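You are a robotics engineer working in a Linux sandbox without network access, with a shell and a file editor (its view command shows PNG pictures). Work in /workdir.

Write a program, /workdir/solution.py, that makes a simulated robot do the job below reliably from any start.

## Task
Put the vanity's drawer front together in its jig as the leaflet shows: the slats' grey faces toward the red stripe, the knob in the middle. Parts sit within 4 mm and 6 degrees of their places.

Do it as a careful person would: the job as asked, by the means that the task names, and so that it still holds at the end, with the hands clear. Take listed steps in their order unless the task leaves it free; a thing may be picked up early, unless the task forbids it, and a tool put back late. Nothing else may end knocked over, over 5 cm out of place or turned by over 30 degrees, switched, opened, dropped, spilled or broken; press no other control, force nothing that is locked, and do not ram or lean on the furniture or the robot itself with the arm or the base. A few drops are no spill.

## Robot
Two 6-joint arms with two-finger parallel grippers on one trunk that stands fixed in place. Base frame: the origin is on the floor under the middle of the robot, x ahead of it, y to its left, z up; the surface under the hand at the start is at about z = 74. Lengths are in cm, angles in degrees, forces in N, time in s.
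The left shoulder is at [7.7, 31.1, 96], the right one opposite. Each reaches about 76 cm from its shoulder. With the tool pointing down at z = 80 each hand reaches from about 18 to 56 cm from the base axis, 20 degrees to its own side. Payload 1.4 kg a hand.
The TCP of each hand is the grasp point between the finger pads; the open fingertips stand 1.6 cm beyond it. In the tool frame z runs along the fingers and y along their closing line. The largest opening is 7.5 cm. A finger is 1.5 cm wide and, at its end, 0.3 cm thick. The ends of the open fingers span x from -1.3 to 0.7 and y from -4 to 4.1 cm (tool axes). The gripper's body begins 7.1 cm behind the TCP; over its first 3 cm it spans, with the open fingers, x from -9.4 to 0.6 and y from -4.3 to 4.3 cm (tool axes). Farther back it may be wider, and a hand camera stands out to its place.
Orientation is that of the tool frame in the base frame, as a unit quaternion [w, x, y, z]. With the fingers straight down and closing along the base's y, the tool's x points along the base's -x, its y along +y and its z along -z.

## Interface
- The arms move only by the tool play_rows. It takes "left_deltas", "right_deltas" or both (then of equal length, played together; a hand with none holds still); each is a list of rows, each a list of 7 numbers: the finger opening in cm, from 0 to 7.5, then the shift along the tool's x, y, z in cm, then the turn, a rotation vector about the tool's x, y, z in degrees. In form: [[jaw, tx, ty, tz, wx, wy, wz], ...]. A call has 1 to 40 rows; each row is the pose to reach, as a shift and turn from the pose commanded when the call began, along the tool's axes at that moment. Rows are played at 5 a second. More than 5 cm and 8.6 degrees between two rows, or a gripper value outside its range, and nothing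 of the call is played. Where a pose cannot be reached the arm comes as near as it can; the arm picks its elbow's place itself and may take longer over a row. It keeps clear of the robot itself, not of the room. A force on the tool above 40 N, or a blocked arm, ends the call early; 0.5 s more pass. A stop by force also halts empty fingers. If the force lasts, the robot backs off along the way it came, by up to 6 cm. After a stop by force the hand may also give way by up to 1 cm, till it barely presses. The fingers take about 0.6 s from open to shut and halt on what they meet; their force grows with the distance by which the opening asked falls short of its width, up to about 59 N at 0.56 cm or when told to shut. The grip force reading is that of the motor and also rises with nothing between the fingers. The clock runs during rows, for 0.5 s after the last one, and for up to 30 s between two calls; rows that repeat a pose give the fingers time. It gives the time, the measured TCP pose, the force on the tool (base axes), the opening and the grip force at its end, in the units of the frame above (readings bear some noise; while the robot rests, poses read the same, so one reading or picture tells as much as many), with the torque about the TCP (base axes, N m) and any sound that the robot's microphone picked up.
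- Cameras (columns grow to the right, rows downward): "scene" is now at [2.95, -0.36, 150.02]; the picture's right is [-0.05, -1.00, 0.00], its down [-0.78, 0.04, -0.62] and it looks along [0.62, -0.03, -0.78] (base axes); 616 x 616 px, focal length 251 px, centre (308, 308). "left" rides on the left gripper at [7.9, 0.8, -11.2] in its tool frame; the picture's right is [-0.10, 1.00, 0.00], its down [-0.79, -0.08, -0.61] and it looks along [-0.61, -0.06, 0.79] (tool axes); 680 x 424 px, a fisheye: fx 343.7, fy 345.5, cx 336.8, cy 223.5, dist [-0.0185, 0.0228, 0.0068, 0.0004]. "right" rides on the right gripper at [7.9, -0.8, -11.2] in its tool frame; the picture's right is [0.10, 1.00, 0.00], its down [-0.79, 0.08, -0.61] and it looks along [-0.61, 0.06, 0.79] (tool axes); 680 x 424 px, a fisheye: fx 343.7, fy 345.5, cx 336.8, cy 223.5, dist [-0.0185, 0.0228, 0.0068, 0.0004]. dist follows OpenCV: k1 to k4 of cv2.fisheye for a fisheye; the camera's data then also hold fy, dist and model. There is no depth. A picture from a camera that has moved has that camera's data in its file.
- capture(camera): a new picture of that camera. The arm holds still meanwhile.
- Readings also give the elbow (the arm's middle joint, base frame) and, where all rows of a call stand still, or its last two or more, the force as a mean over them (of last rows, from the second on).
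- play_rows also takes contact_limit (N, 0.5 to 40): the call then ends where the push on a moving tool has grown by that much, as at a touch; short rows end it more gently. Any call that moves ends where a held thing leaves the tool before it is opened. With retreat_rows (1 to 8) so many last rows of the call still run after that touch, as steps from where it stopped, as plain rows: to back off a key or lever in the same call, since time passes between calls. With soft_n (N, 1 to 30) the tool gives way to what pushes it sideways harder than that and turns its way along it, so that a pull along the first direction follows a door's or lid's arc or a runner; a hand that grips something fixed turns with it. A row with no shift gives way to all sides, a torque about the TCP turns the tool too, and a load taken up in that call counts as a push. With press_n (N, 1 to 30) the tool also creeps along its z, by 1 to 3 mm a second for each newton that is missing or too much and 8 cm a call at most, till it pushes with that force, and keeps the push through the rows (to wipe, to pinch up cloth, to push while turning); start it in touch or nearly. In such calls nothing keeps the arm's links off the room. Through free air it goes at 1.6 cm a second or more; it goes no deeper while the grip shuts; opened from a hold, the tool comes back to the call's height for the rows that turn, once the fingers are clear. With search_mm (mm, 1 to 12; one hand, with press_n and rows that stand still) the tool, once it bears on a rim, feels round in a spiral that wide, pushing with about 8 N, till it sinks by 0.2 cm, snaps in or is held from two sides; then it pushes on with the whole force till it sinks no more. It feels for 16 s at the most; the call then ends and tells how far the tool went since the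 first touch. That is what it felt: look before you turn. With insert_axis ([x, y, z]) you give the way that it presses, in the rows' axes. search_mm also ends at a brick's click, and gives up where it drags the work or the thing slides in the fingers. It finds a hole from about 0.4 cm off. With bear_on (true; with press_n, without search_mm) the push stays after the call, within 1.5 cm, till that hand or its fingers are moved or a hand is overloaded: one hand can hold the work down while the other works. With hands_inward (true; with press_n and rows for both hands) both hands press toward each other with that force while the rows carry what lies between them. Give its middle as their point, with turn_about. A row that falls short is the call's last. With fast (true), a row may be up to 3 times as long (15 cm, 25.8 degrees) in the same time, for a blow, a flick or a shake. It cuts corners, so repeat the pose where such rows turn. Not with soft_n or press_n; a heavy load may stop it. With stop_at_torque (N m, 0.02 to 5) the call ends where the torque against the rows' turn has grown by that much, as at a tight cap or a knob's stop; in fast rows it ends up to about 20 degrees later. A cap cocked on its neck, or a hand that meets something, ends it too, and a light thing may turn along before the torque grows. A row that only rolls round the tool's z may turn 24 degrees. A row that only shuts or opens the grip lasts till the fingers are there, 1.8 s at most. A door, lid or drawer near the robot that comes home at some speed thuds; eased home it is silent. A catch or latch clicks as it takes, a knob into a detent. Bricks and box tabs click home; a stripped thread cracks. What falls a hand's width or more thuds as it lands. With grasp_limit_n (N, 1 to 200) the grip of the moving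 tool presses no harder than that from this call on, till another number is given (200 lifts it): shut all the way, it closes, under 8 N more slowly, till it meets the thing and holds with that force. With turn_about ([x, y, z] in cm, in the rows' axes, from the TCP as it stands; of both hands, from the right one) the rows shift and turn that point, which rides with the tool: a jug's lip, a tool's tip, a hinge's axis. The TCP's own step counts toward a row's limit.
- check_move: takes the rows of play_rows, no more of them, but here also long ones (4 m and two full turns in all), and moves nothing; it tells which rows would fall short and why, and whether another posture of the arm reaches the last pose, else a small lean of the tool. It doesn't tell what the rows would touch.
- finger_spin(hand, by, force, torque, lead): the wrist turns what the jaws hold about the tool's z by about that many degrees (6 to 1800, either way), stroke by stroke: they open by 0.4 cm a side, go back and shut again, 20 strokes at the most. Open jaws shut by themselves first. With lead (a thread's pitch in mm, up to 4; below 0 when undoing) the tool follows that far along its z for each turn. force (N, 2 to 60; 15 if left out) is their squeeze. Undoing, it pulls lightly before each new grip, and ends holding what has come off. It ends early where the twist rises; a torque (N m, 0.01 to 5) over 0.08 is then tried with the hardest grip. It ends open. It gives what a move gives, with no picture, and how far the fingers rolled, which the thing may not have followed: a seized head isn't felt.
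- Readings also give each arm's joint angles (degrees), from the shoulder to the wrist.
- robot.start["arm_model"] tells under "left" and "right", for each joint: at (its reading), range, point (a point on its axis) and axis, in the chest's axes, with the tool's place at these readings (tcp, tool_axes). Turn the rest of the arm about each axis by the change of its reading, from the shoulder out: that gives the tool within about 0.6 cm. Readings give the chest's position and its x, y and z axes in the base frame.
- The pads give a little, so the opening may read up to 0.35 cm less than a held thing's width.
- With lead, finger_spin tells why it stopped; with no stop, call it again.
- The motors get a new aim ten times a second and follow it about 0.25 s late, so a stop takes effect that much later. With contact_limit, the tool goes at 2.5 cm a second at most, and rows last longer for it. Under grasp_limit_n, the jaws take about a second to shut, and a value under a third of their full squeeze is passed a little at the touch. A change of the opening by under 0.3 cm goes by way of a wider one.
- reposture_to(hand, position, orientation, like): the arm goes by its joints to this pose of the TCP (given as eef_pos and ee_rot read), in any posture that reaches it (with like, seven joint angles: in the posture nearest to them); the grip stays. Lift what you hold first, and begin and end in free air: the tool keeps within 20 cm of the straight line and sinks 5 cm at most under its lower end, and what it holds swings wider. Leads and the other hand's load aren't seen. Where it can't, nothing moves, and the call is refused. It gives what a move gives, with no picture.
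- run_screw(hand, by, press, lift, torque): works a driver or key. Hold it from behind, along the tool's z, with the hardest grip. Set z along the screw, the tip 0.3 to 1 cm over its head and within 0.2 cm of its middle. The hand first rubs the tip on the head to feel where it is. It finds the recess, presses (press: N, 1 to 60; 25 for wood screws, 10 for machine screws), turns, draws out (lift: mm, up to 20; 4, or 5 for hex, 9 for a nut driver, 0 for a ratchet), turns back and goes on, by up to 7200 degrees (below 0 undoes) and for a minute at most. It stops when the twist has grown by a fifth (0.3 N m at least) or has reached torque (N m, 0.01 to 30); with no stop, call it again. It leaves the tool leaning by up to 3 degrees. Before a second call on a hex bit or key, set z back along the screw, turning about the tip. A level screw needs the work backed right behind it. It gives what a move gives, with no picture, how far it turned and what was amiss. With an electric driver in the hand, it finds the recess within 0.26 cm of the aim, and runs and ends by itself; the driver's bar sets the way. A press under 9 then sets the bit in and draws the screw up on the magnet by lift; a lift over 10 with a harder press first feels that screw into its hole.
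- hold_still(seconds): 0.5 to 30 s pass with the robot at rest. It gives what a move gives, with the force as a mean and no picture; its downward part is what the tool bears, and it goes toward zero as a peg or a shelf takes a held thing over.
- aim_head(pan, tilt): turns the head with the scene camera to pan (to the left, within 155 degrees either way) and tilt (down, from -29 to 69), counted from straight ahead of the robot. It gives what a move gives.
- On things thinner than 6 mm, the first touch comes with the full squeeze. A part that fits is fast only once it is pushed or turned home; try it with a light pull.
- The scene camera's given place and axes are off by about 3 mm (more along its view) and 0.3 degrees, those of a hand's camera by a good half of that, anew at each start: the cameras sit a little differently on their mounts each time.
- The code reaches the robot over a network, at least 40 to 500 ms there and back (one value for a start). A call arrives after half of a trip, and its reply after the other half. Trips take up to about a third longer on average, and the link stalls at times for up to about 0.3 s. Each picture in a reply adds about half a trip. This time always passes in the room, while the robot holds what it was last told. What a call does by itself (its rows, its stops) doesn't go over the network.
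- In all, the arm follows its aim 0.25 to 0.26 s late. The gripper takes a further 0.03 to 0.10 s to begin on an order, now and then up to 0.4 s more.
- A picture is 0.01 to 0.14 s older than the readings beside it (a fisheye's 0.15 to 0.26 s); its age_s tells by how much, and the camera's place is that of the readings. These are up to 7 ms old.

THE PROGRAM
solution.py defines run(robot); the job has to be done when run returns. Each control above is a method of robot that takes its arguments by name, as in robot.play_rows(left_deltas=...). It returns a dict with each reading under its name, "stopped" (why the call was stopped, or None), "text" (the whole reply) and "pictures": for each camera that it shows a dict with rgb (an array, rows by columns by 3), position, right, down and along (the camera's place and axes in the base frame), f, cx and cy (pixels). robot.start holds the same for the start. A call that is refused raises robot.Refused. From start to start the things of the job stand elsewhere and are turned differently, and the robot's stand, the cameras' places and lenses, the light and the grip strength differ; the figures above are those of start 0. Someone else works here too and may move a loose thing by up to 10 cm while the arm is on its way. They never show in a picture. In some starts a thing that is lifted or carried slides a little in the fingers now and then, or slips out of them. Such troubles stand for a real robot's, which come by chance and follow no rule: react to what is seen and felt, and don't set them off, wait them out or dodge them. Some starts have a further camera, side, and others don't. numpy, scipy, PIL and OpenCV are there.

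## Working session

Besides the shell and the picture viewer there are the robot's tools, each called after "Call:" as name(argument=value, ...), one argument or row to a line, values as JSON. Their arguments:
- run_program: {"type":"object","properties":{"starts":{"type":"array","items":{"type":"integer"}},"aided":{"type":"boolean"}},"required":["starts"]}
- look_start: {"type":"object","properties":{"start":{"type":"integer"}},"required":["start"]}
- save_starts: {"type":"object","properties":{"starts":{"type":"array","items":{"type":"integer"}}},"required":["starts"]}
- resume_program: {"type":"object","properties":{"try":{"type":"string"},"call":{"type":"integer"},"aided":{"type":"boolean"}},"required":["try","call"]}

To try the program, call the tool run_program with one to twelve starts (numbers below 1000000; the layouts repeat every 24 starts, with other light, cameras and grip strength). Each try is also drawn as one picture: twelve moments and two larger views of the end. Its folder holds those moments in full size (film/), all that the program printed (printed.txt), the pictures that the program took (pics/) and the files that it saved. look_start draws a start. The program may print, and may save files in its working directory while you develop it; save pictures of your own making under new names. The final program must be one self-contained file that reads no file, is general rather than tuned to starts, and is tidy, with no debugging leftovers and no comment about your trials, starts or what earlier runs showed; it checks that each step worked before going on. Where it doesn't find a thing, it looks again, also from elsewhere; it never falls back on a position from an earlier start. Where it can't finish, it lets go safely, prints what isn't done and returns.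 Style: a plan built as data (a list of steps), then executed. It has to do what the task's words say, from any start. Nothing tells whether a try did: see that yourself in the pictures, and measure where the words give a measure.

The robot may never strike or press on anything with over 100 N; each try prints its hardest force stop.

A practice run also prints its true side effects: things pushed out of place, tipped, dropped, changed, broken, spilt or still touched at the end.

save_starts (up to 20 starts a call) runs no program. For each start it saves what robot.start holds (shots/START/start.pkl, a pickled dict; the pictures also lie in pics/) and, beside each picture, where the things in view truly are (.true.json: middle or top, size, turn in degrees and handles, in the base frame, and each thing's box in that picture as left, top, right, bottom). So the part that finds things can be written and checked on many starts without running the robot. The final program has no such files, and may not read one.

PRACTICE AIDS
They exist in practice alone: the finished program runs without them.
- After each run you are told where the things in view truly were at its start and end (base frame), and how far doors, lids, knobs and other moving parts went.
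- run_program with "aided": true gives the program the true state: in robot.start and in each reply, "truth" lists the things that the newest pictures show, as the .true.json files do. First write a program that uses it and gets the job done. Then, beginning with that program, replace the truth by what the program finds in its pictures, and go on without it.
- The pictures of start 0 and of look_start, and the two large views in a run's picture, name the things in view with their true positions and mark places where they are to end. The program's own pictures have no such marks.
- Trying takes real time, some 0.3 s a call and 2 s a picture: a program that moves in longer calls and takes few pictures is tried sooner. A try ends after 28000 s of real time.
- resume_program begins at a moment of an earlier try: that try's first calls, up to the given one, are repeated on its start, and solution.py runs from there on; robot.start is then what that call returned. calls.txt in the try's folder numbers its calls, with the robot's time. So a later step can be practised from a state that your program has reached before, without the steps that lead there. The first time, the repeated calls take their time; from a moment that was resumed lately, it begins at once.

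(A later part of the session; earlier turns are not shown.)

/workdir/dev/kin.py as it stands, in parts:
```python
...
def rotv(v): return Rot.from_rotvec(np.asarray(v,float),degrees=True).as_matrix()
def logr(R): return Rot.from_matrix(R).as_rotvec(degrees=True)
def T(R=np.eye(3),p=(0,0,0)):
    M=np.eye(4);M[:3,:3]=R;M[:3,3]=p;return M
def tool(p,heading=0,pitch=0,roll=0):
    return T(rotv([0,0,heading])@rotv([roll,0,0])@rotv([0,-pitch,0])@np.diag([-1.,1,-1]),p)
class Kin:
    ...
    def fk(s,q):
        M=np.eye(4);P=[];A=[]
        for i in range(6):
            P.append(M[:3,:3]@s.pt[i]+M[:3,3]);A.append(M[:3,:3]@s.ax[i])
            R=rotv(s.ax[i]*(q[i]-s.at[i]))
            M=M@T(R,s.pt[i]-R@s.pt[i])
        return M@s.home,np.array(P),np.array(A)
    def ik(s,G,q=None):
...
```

View /workdir/v/a.png

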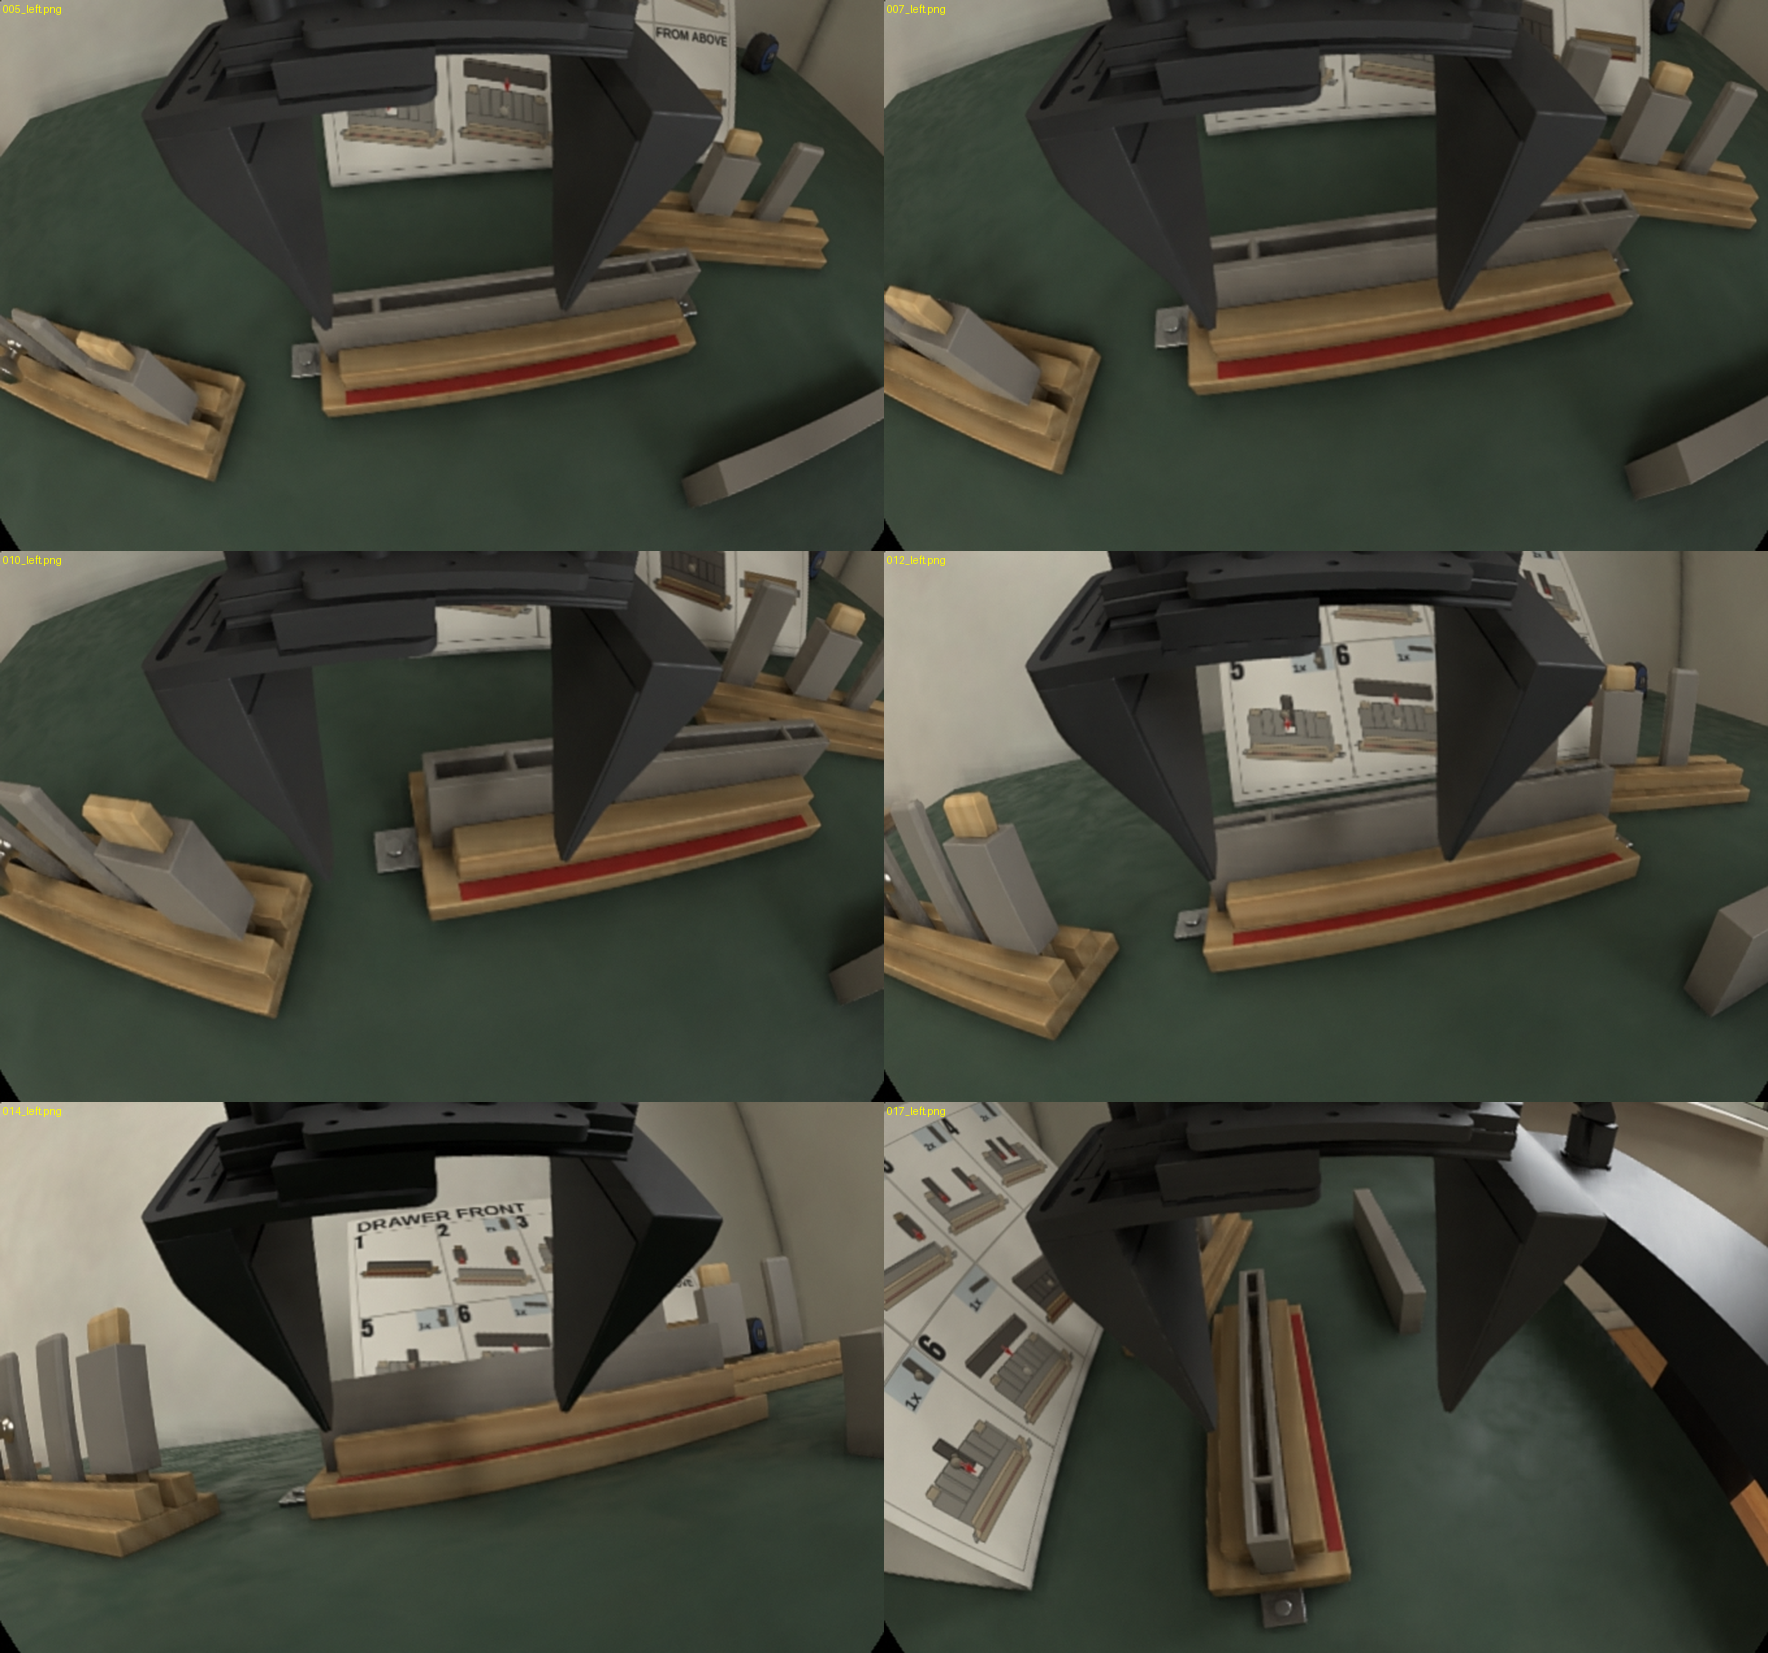

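View /workdir/v/b.png

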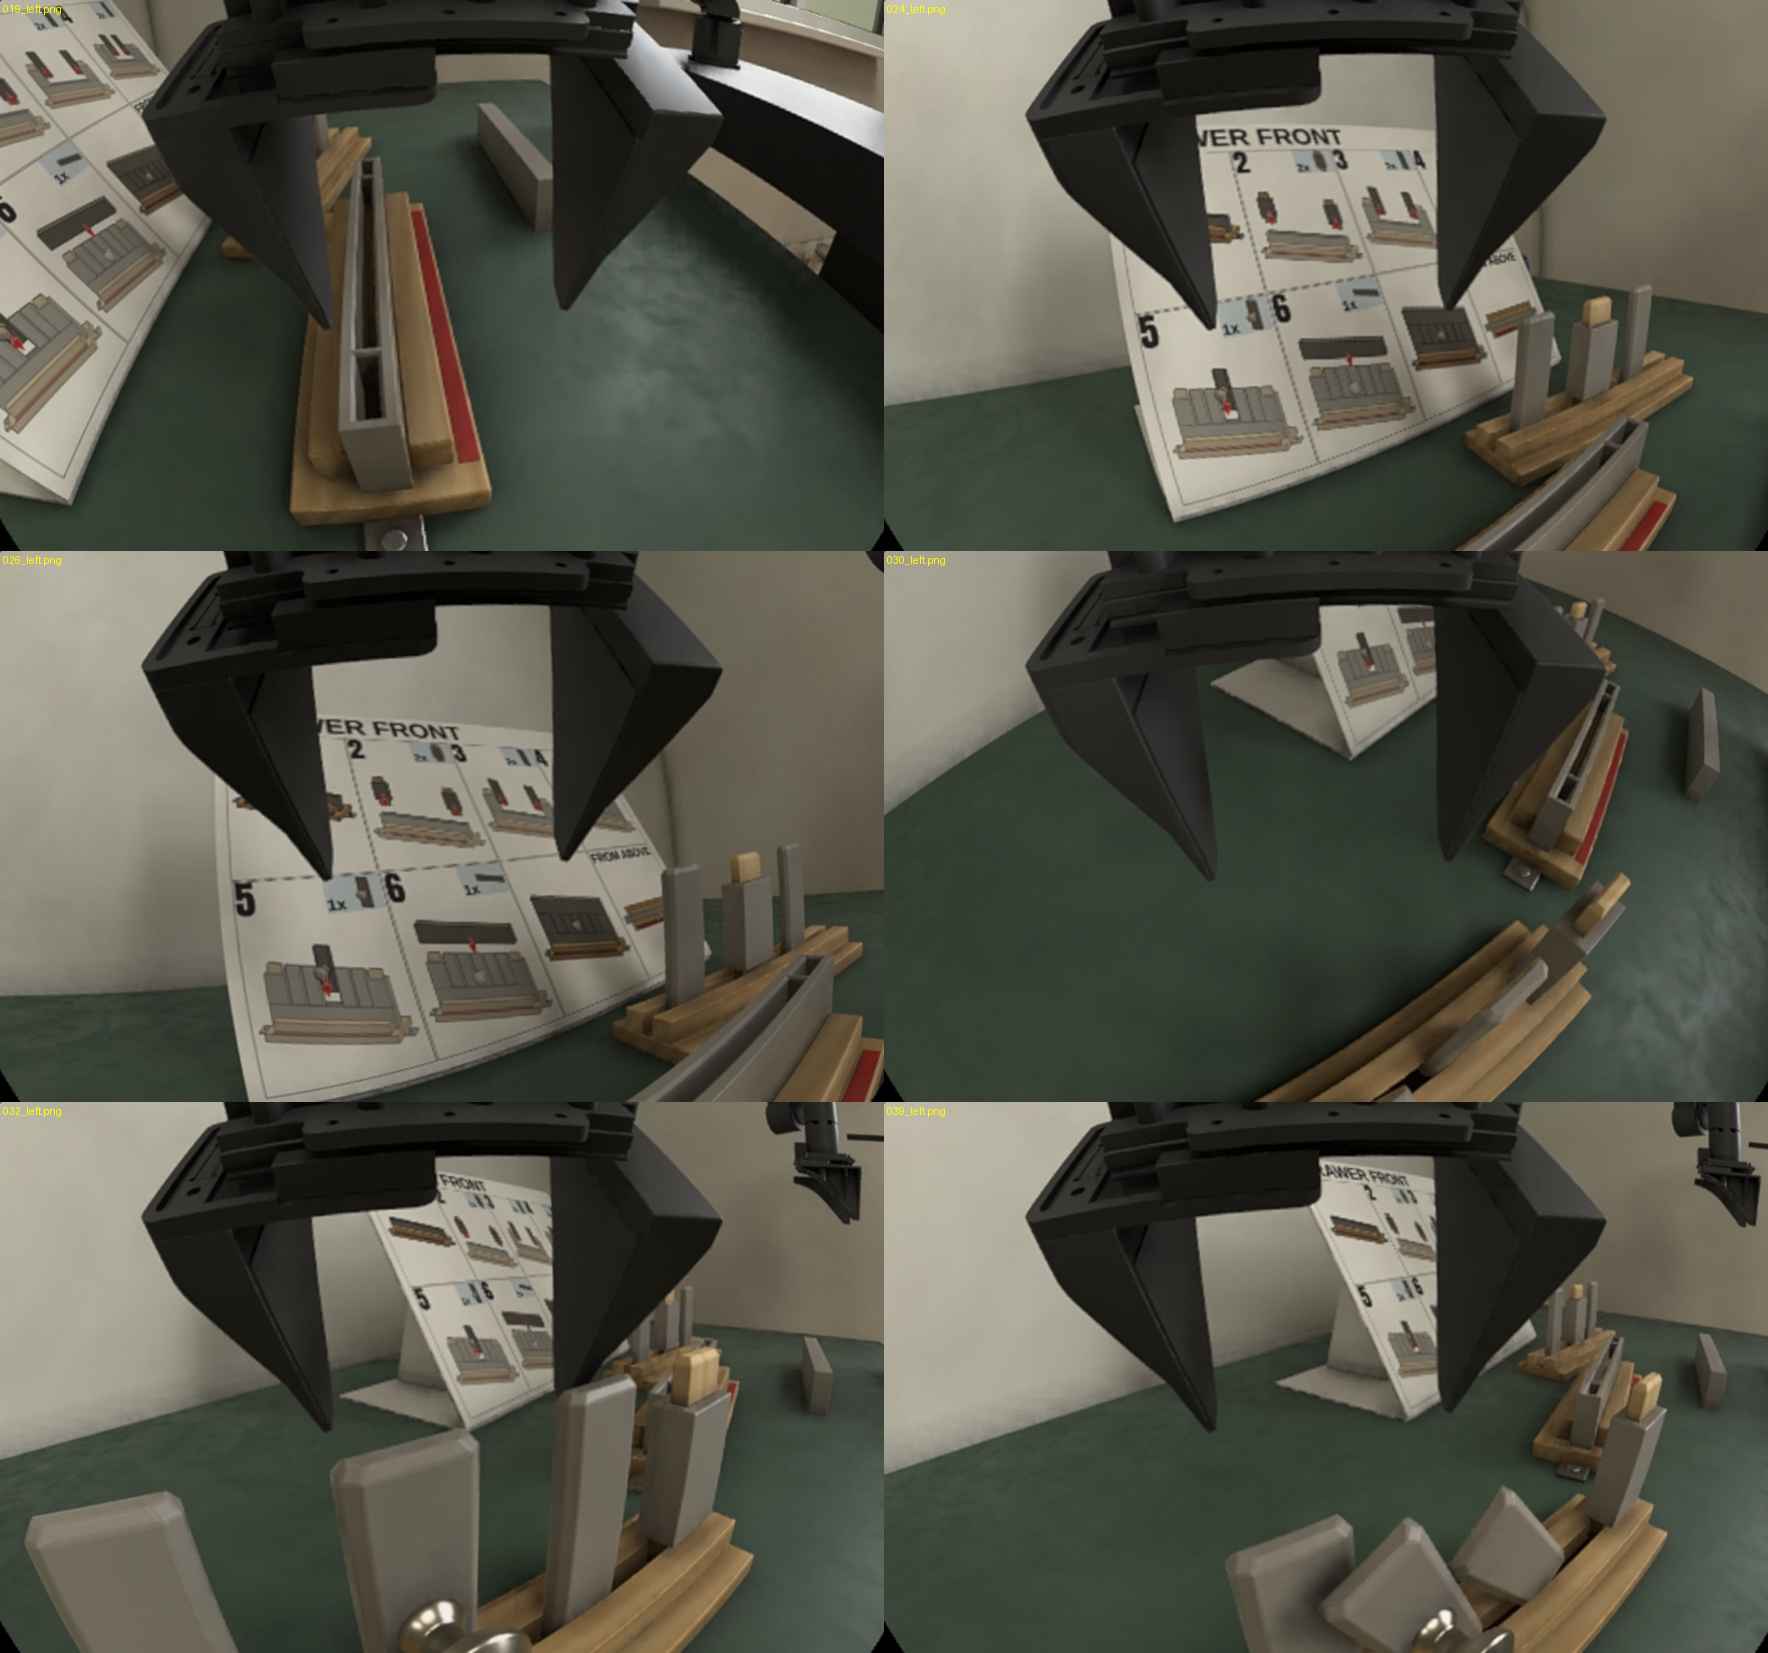

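View /workdir/v/c.png

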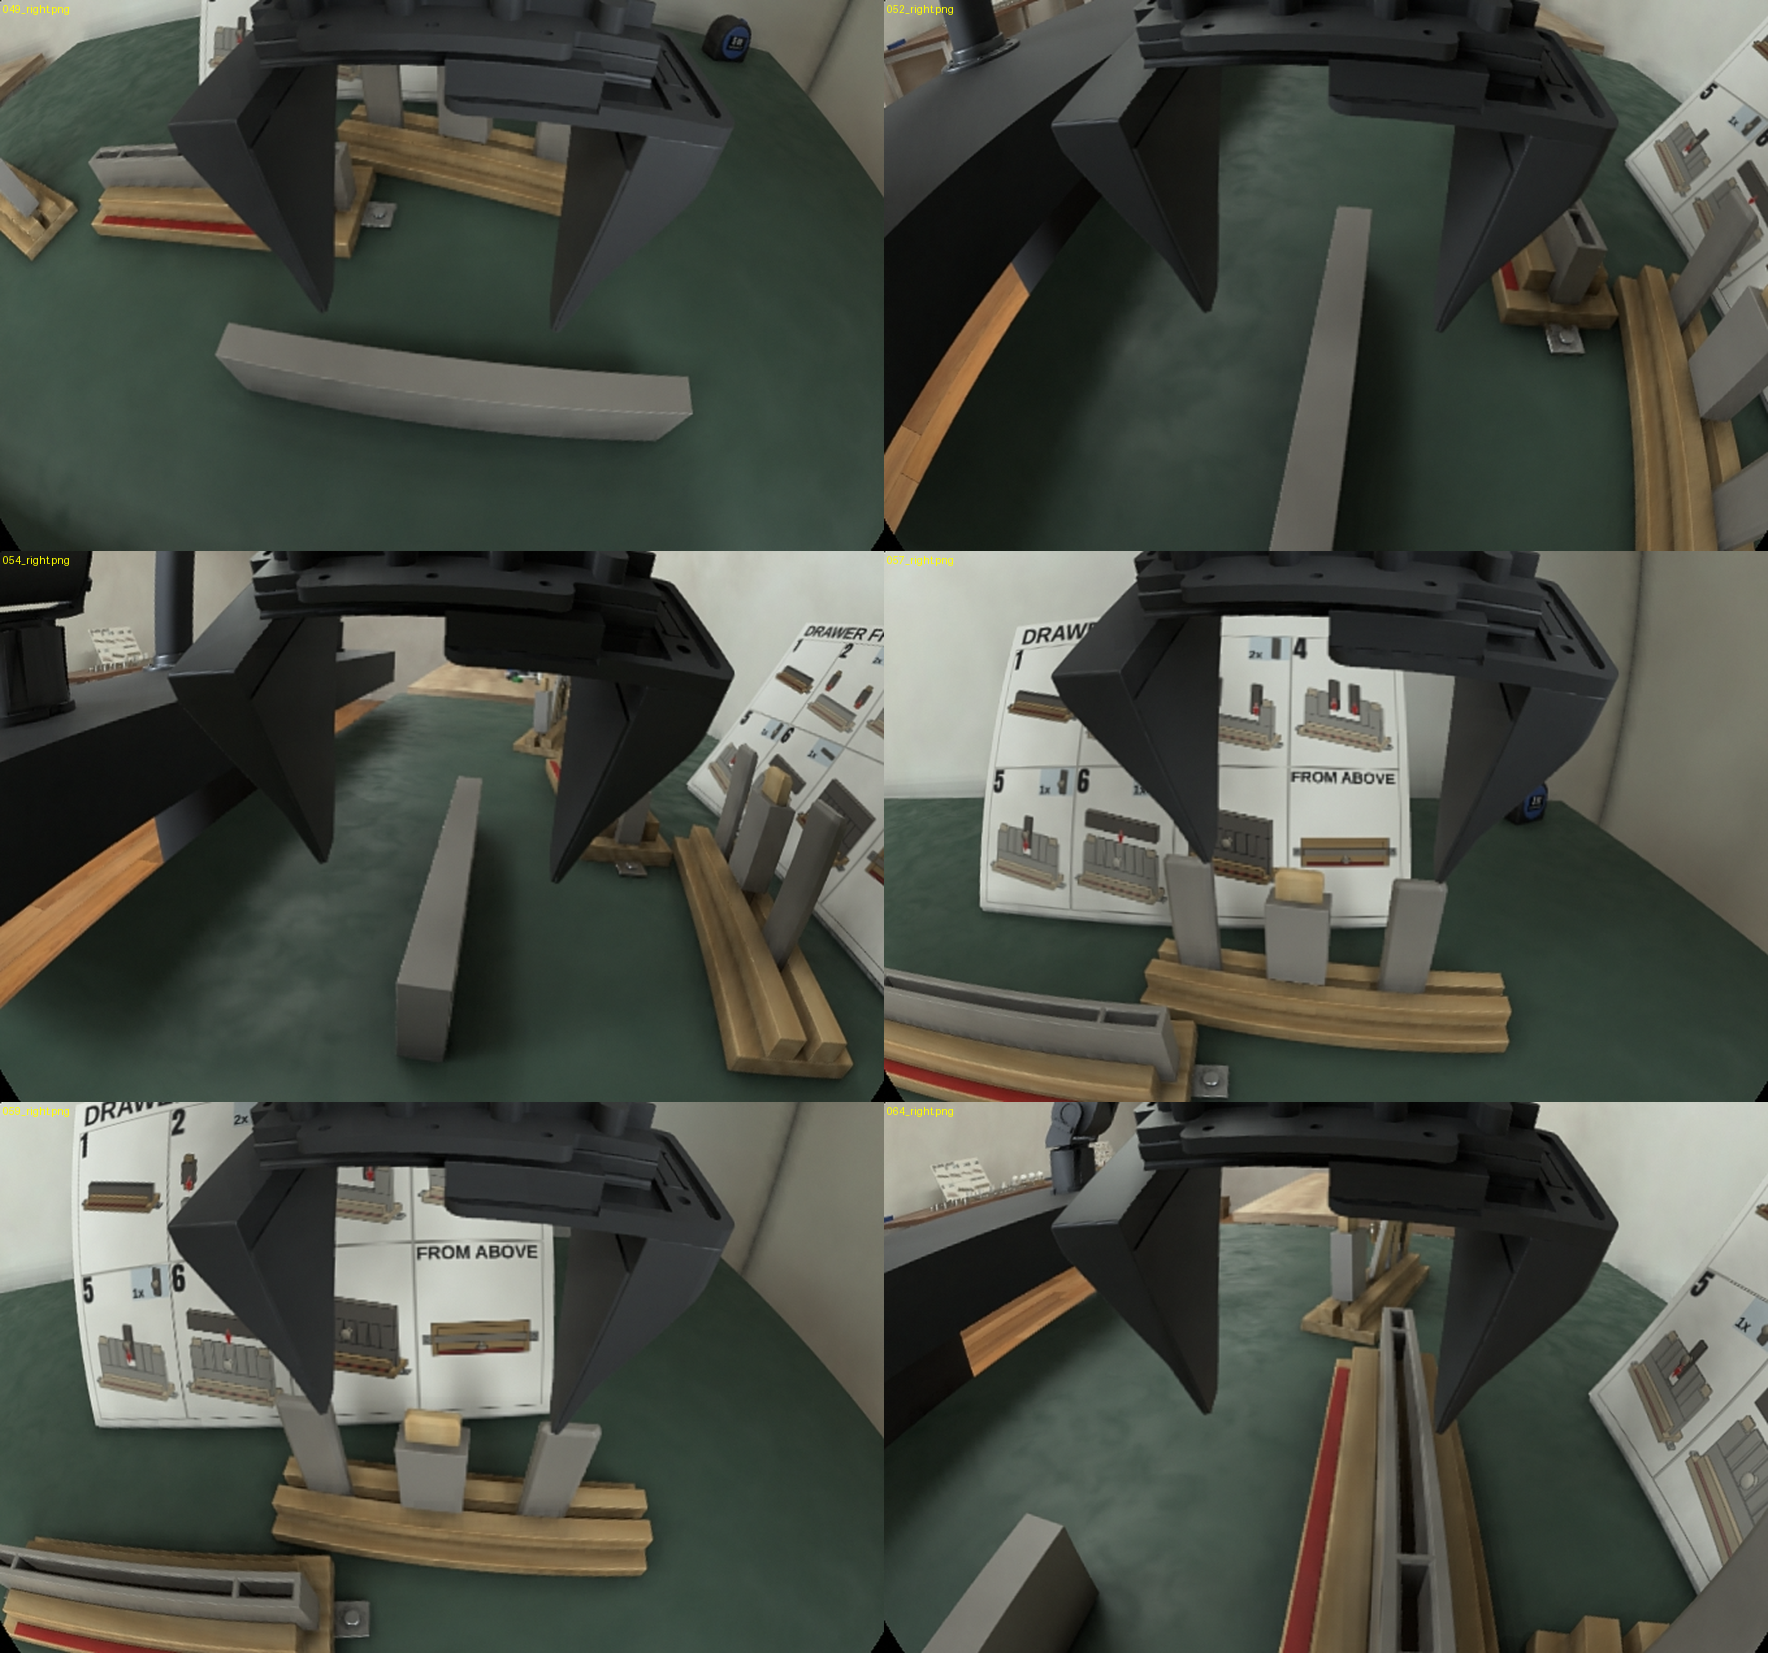

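```bash
cd /workdir; python3 -c "
from PIL import Image
P='runs/004_start0/pics/'
W=Image.new('RGB',(1800,1400))
def c(f,box,s,at):
    im=Image.open(P+f).rotate(180).crop(box); im=im.resize((im.width*s,im.height*s),Image.BICUBIC).point(lambda v:min(255,int(v*1.5))); W.paste(im,at)
c('019_left.png',(220,230,390,424),4,(0,0))
c('010_left.png',(290,130,430,290),5,(690,0))
c('064_right.png',(340,140,440,424),4,(1400,0))
c('032_left.png',(240,180,590,380),3,(0,800))
c('014_left.png',(0,140,170,360),2,(1060,820))
W.save('v/a.png')
"
```

```text
(no output)
```

View /workdir/v/a.png

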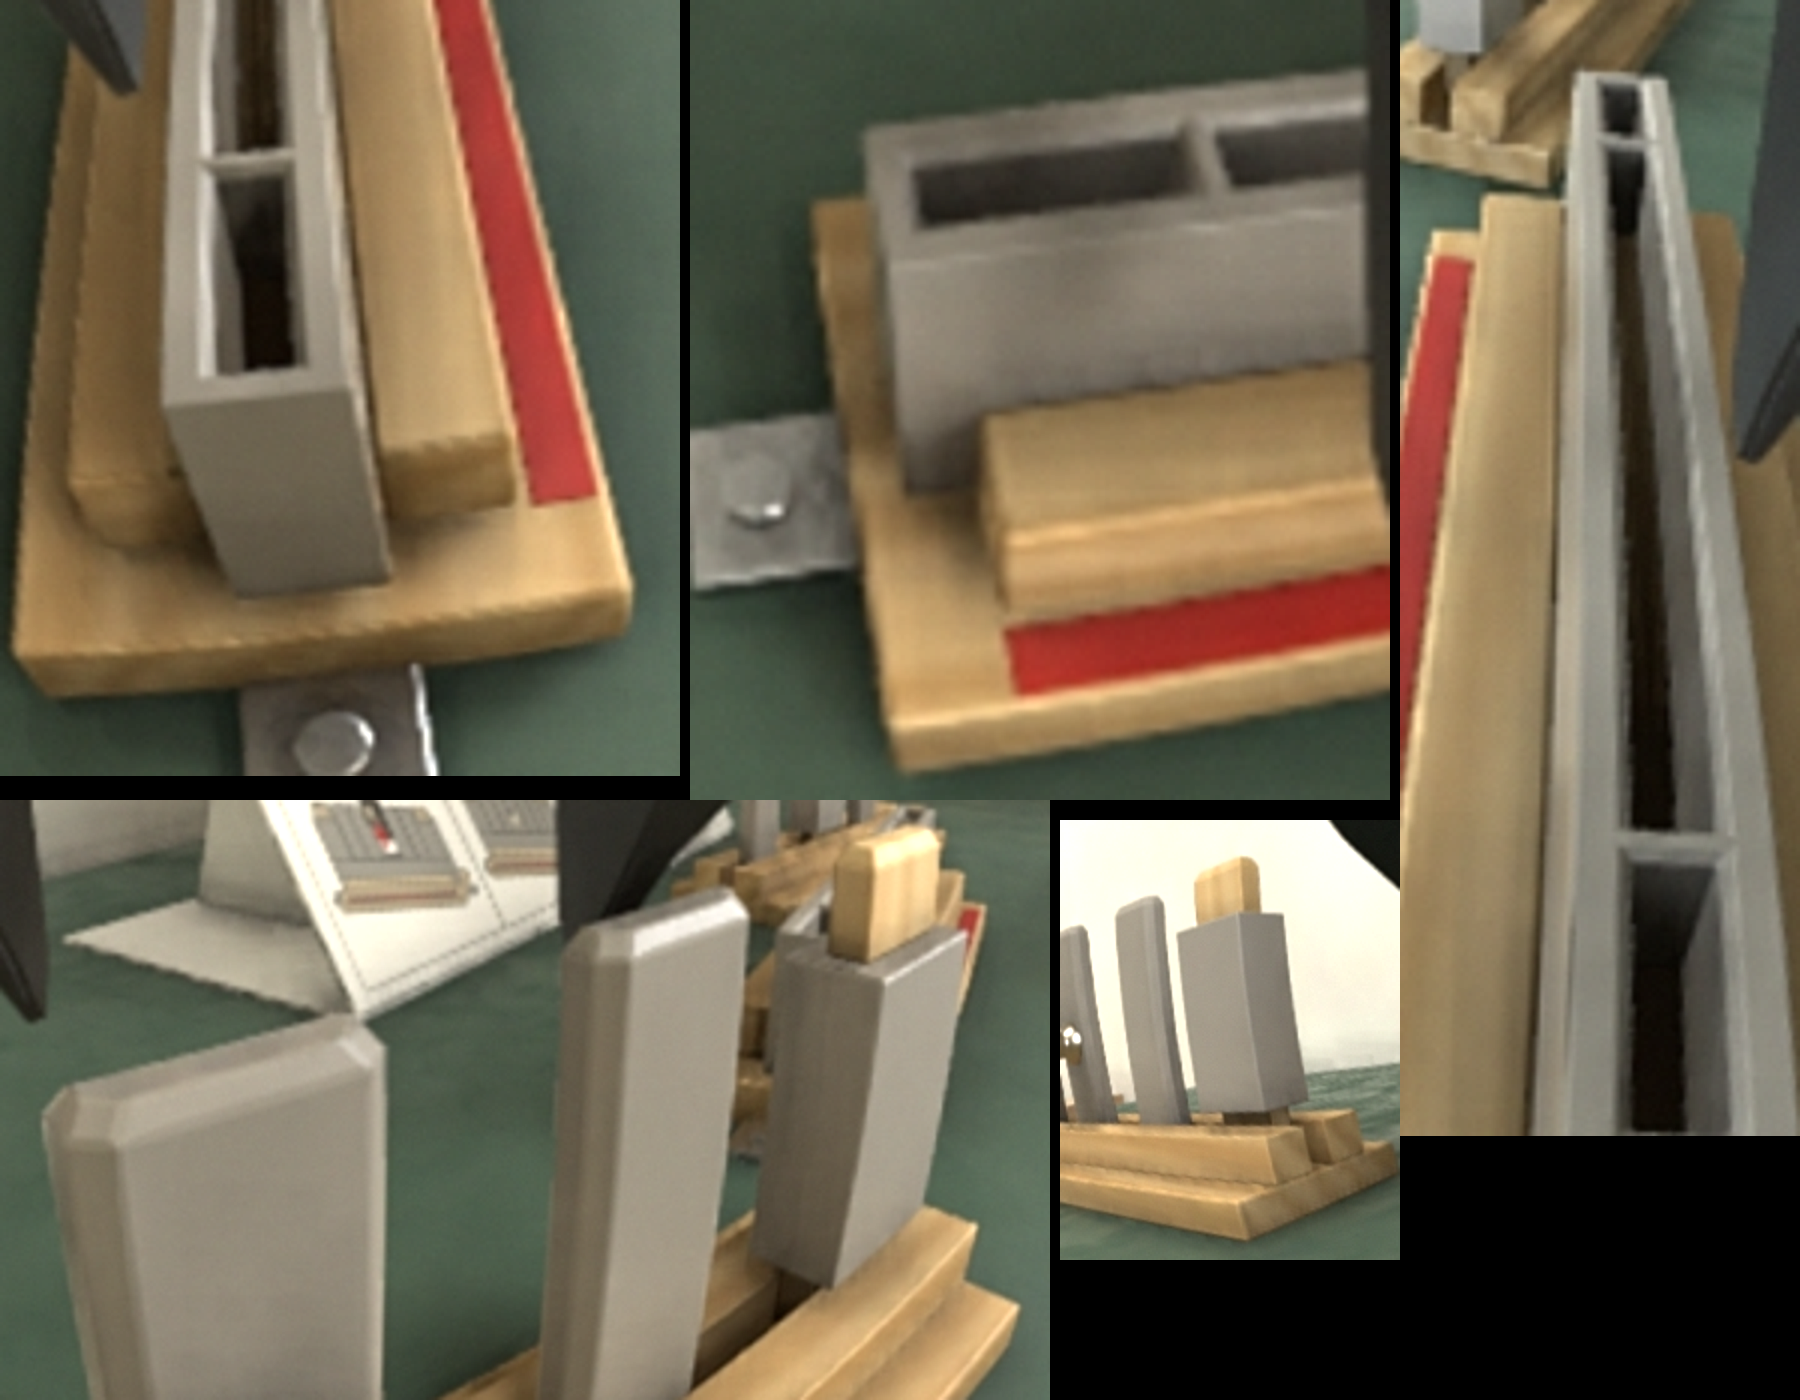

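```bash
cd /workdir; cat > dev/ex_base.py <<'EOF'
import pickle, time
np.set_printoptions(precision=2,suppress=True,linewidth=200)
class Arm:
    def __init__(s,robot,hand):
        s.r=robot;s.h=hand;s.last=robot.start;s.cmd=s.read();s.jaw=7.5
        s.k=Kin(MODEL[hand] if 'arm_model' not in robot.start else robot.start['arm_model'][hand],np.array([0,0,96.]))
    def read(s,rep=None):
        rep=rep or s.last
        q=rep[s.h+'_ee_rot']
        return T(Rot.from_quat([q[1],q[2],q[3],q[0]]).as_matrix(),rep[s.h+'_eef_pos'])
    def q(s): return np.array(s.last[s.h+'_joint angles'])[[0,1,3,4,5,6]]
    def play(s,path,hold=1,**kw):
        I=np.linalg.inv(s.cmd)
        rows=[[s.jaw,*map(float,(I@G)[:3,3]),*map(float,logr((I@G)[:3,:3]))] for G in path]
        rows+=[rows[-1]]*hold
        t0=time.time()
        s.last=s.r.play_rows(**{s.h+'_deltas':rows},**kw)
        s.cmd=G=path[-1]
        M=s.read()
        qc,_=s.k.ik(G,s.q());qm,_=s.k.ik(M,s.q())
        print(s.h,'go',np.round(G[:3,3],2),'err',np.round(M[:3,3]-G[:3,3],2),np.round(logr(M[:3,:3]@G[:3,:3].T),2),'dq',qm-qc,'F',s.last[s.h+'_wrist_force'],'w',s.last[s.h+'_width'],s.last['stopped'],'t',s.last['t'],round(time.time()-t0,1))
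        if s.last['stopped'] or 'short' in s.last['text']: print(s.last['text']); s.cmd=M
        return s.last
    def go(s,G,jaw=None,v=3.0,w=6.0,hold=1,**kw):
        if jaw is not None:s.jaw=jaw
        q1,e=s.k.ik(G,s.q())
        if e>.05: print('unreachable',G[:3,3],q1);return None
        D=np.linalg.inv(s.cmd)@G
        t=D[:3,3];r=logr(D[:3,:3])
        n=int(max(1,np.ceil(np.linalg.norm(t)/v),np.ceil(np.linalg.norm(r)/w)))
        path=[s.cmd@T(rotv(r*k/n),t*k/n) for k in range(1,n+1)]
        q=q0=s.k.ik(s.cmd,s.q())[0]
        for P in path:
            q,e=s.k.ik(P,q)
            if e>.05:
                n=int(n*1.3)+1
                path=[s.k.fk(q0+(q1-q0)*k/n)[0] for k in range(1,n+1)];print('joint path');break
        return s.play(path,hold,**kw)
LOG=[]
def snap(robot,cam,tag=''):
    r=robot.capture(camera=cam)
    LOG.append((tag,cam,r))
    return r
def dump(): pickle.dump(LOG,open('log.pkl','wb'))
EOF
cat dev/kin.py dev/ex_base.py > solution.py; cat >> solution.py <<'EOF'
def run(robot):
    L=Arm(robot,'left');R=Arm(robot,'right')
    snap(robot,'scene')
    L.go(tool([34,20,96]))
    for p,h,pi in [((36,4,92),0,0),((48,7,86),0,0),((52,7,85),0,15),((53,7,85),0,35),((52,0,86),0,35),((50,0,90),-30,20),((46,0,90),-60,20),((45,0,84),-90,15),((46,4,84),-90,0),((46,6,90),-90,-10),((44,10,90),-110,0),((40,6,90),-40,0)]:
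        if L.go(tool(p,h,pi)): snap(robot,'left','jig')
    L.go(tool([40,15,94],0,0))
    for p,h,pi in [((44,22,90),-17,0),((44,17,86.5),-17,0),((44,17,86.5),-17,30),((42,20,86),-17,55),((46,30,87),-17,30),((46,30,88),-17,0),((46,28,89),-60,20),((49,30,89),-107,10),((50,20,89),-107,10),((53,20,89),-130,10),((48,22,92),-40,0),((46,24,89),73,0),((52,28,89),90,0)]:
        if L.go(tool(p,h,pi)): snap(robot,'left','strip')
    L.go(tool([44,10,94],0,10))
    L.go(tool([44,4,88],0,20));snap(robot,'left','step')
    for ax in range(3):
        for d in (.2,.2,.2,.2,-.2,-.2,-.2,-.2,-.2,-.2):
            G=L.cmd.copy();G[ax,3]+=d
            L.go(G)
            if ax<2: snap(robot,'left','step')
    L.go(tool([30,35,98]))
    R.go(tool([30,-25,96]))
    for p,h,pi in [((36,-6,92),0,0),((48,-12,89),0,0),((50,-10,88),0,35),((46,-4,88),60,20),((45,-4,85),90,15),((45,-10,90),110,0),((54,-24,89),-13,20),((52,-24,88),-13,40),((54,-20,89),77,20),((50,-30,90),30,20)]:
        if R.go(tool(p,h,pi)): snap(robot,'right')
    R.go(tool([30,-25,96]))
    dump()
EOF
cat > /tmp/a.py <<'EOF'
import sys;sys.path.insert(0,'dev')
from kin import *
import pickle,json
np.set_printoptions(precision=2,suppress=True)
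d=pickle.load(open('shots/0/start.pkl','rb'))
K=Kin(d['arm_model']['left'],np.array(d['chest position']))
for e in (2,5,10,15,20,30,40,60):
    q=K.at.copy();q[2]=e
    M,P,A=K.fk(q);print(e,np.linalg.norm(P[3]-P[1]))
EOF
python3 /tmp/a.py
```

```text
2 51.35731507716425
5 51.47807476367814
10 51.600951003168035
15 51.62565302783861
20 51.55213374253192
30 51.11117891074181
40 50.281447827759244
60 47.48387549788576
```

Call:
run_program(
  starts=[0],
  aided=true,
)

```text
start 0: the program ran to its end; ended at 130 s after 125 calls; force stops 0; side effects: none; picture: runs/005_start0/film.png
truly, at the start (base frame, cm): drawer stile middle [44.3, 17.0, 80.1], turned -107.0 degrees; plain slat middle [46.2, 23.2, 80.1], turned -107.0 degrees; plain slat middle [49.9, 35.3, 80.1], turned -107.0 degrees; knob slat middle [46.6, 29.9, 80.0], turned -107.0 degrees; plain slat middle [56.4, -17.4, 80.1], turned -103.0 degrees; plain slat middle [53.3, -31.1, 80.1], turned -103.0 degrees; drawer stile middle [54.9, -24.2, 80.1], turned -103.0 degrees; grooved rail middle [34.4, -25.2, 76.2], turned -91.0 degrees; slotted strip middle [47.1, 26.0, 75.3], turned -107.0 degrees; slotted strip middle [54.4, -26.2, 75.3], turned -103.0 degrees
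truly, at the end (base frame, cm): drawer stile middle [44.3, 17.0, 80.1], turned -107.0 degrees; plain slat middle [46.2, 23.2, 80.1], turned -107.0 degrees; plain slat middle [49.9, 35.3, 80.1], turned -107.0 degrees; knob slat middle [46.5, 29.9, 80.0], turned -107.0 degrees; plain slat middle [56.4, -17.4, 80.1], turned -103.0 degrees; plain slat middle [53.3, -31.1, 80.1], turned -103.0 degrees; drawer stile middle [54.9, -24.2, 80.1], turned -103.0 degrees; grooved rail middle [34.4, -25.2, 76.2], turned -91.0 degrees; slotted strip middle [47.1, 26.0, 75.3], turned -107.0 degrees; slotted strip middle [54.4, -26.2, 75.3], turned -103.0 degrees
0.01 -0.81  0.71 -0.29 -0.34] F [-0.5, -0.1, -0.3] w 7.5 None t 91.1 1.1
left go [43.6  3.6 88. ] err [-0.07  0.02  0.24] [-0.03  0.3  -0.47] dq [-0.06 -0.1  -0.42  0.65 -0.34 -0.46] F [-0.1, -0.3, -0.6] w 7.5 None t 92.1 1.1
left go [43.6  3.6 87.8] err [ 0.02 -0.01  0.35] [-0.17  0.08 -0.38] dq [-0.08 -0.18 -0.5   0.57 -0.3  -0.4 ] F [-0.8, 0.0, 0.9] w 7.5 None t 93.1 1.1
left go [43.6  3.6 87.6] err [ 0.03 -0.05  0.4 ] [-0.17 -0.04 -0.38] dq [-0.02 -0.22 -0.54  0.56 -0.22 -0.36] F [0.5, -0.6, 1.3] w 7.5 None t 94.1 1.1
left go [30. 35. 98.] err [-0.13  0.03 -0.41] [0.34 0.34 0.34] dq [ 0.07  0.03  0.96 -0.7   0.39  0.42] F [-0.3, -1.5, -0.2] w 7.5 None t 97.4 2.6
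right go [ 30. -25.  96.] err [-0.17 -0.07 -0.03] [0.   0.23 0.11] dq [-0.08 -0.17  0.29  0.11 -0.04 -0.2 ] F [0.0, 0.5, -0.1] w 7.5 None t 99.8 2.2
right go [36. -6. 92.] err [0.   0.17 0.01] [ 0.57 -0.23  0.11] dq [ 0.07 -0.28  0.39 -0.62 -0.34 -0.05] F [-0.4, -0.8, -0.1] w 7.5 None t 102.0 1.6
right go [ 48. -12.  89.] err [-0.02  0.31  0.1 ] [ 0.34 -0.46  0.  ] dq [ 0.29 -0.67  0.98 -0.86 -0.15  0.29] F [-0.4, 0.1, -0.7] w 7.5 None t 104.0 2.0
right go [ 50. -10.  88.] err [-0.05 -0.07 -0.36] [-0.11  0.45 -0.03] dq [-0.09  0.42  0.02  0.01 -0.12  0.01] F [1.0, 0.1, -0.2] w 7.5 None t 106.1 2.2
right go [46. -4. 88.] err [ 0.01 -0.16  0.14] [-0.15 -0.27 -0.36] dq [-0.06 -0.42  0.39 -0.16  0.36  0.2 ] F [-1.1, -0.9, -0.2] w 7.5 None t 109.3 3.0
right go [45. -4. 85.] err [ 0.09 -0.13  0.22] [ 0.11 -0.3  -0.2 ] dq [-0.17 -0.44  0.28 -0.16  0.07  0.02] F [-0.8, -0.9, 0.0] w 7.5 None t 111.4 1.9
right go [ 45. -10.  90.] err [-0.08  0.11 -0.39] [-0.18  0.54  0.04] dq [ 0.12  0.68 -0.27  0.14 -0.15  0.07] F [0.1, 0.8, 0.0] w 7.5 None t 113.4 1.6
right go [ 54. -24.  89.] err [-0.21  0.17  0.25] [ 0.   -0.04  0.41] dq [ 0.23 -0.61  0.46  0.09 -0.05 -0.17] F [3.2, 1.0, 1.3] w 7.5 None t 118.6 4.6
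right go [ 52. -24.  88.] err [-0.2  -0.02 -0.43] [ 0.1   0.56 -0.19] dq [-0.02  0.33  0.3  -0.03 -0.06  0.26] F [1.6, -0.1, -0.5] w 7.5 None t 120.3 1.6
right go [ 54. -20.  89.] err [-0.01 -0.09  0.19] [-0.1  -0.18 -0.39] dq [-0.05 -0.38  0.25 -0.14  0.18  0.33] F [-4.2, -0.5, -0.2] w 7.5 None t 124.5 4.1
right go [ 50. -30.  90.] err [-0.15  0.21 -0.28] [0.32 0.26 0.57] dq [ 0.14  0.06  0.52 -0.25 -0.43 -0.33] F [5.4, -0.5, 0.4] w 7.5 None t 127.0 2.7
right go [ 30. -25.  96.] err [ 0.21  0.14 -0.14] [ 0.11  0.   -0.11] dq [ 0.12  0.51 -0.23 -0.3  -0.11  0.23] F [-2.4, 0.2, -0.4] w 7.5 None t 129.6 2.2
```

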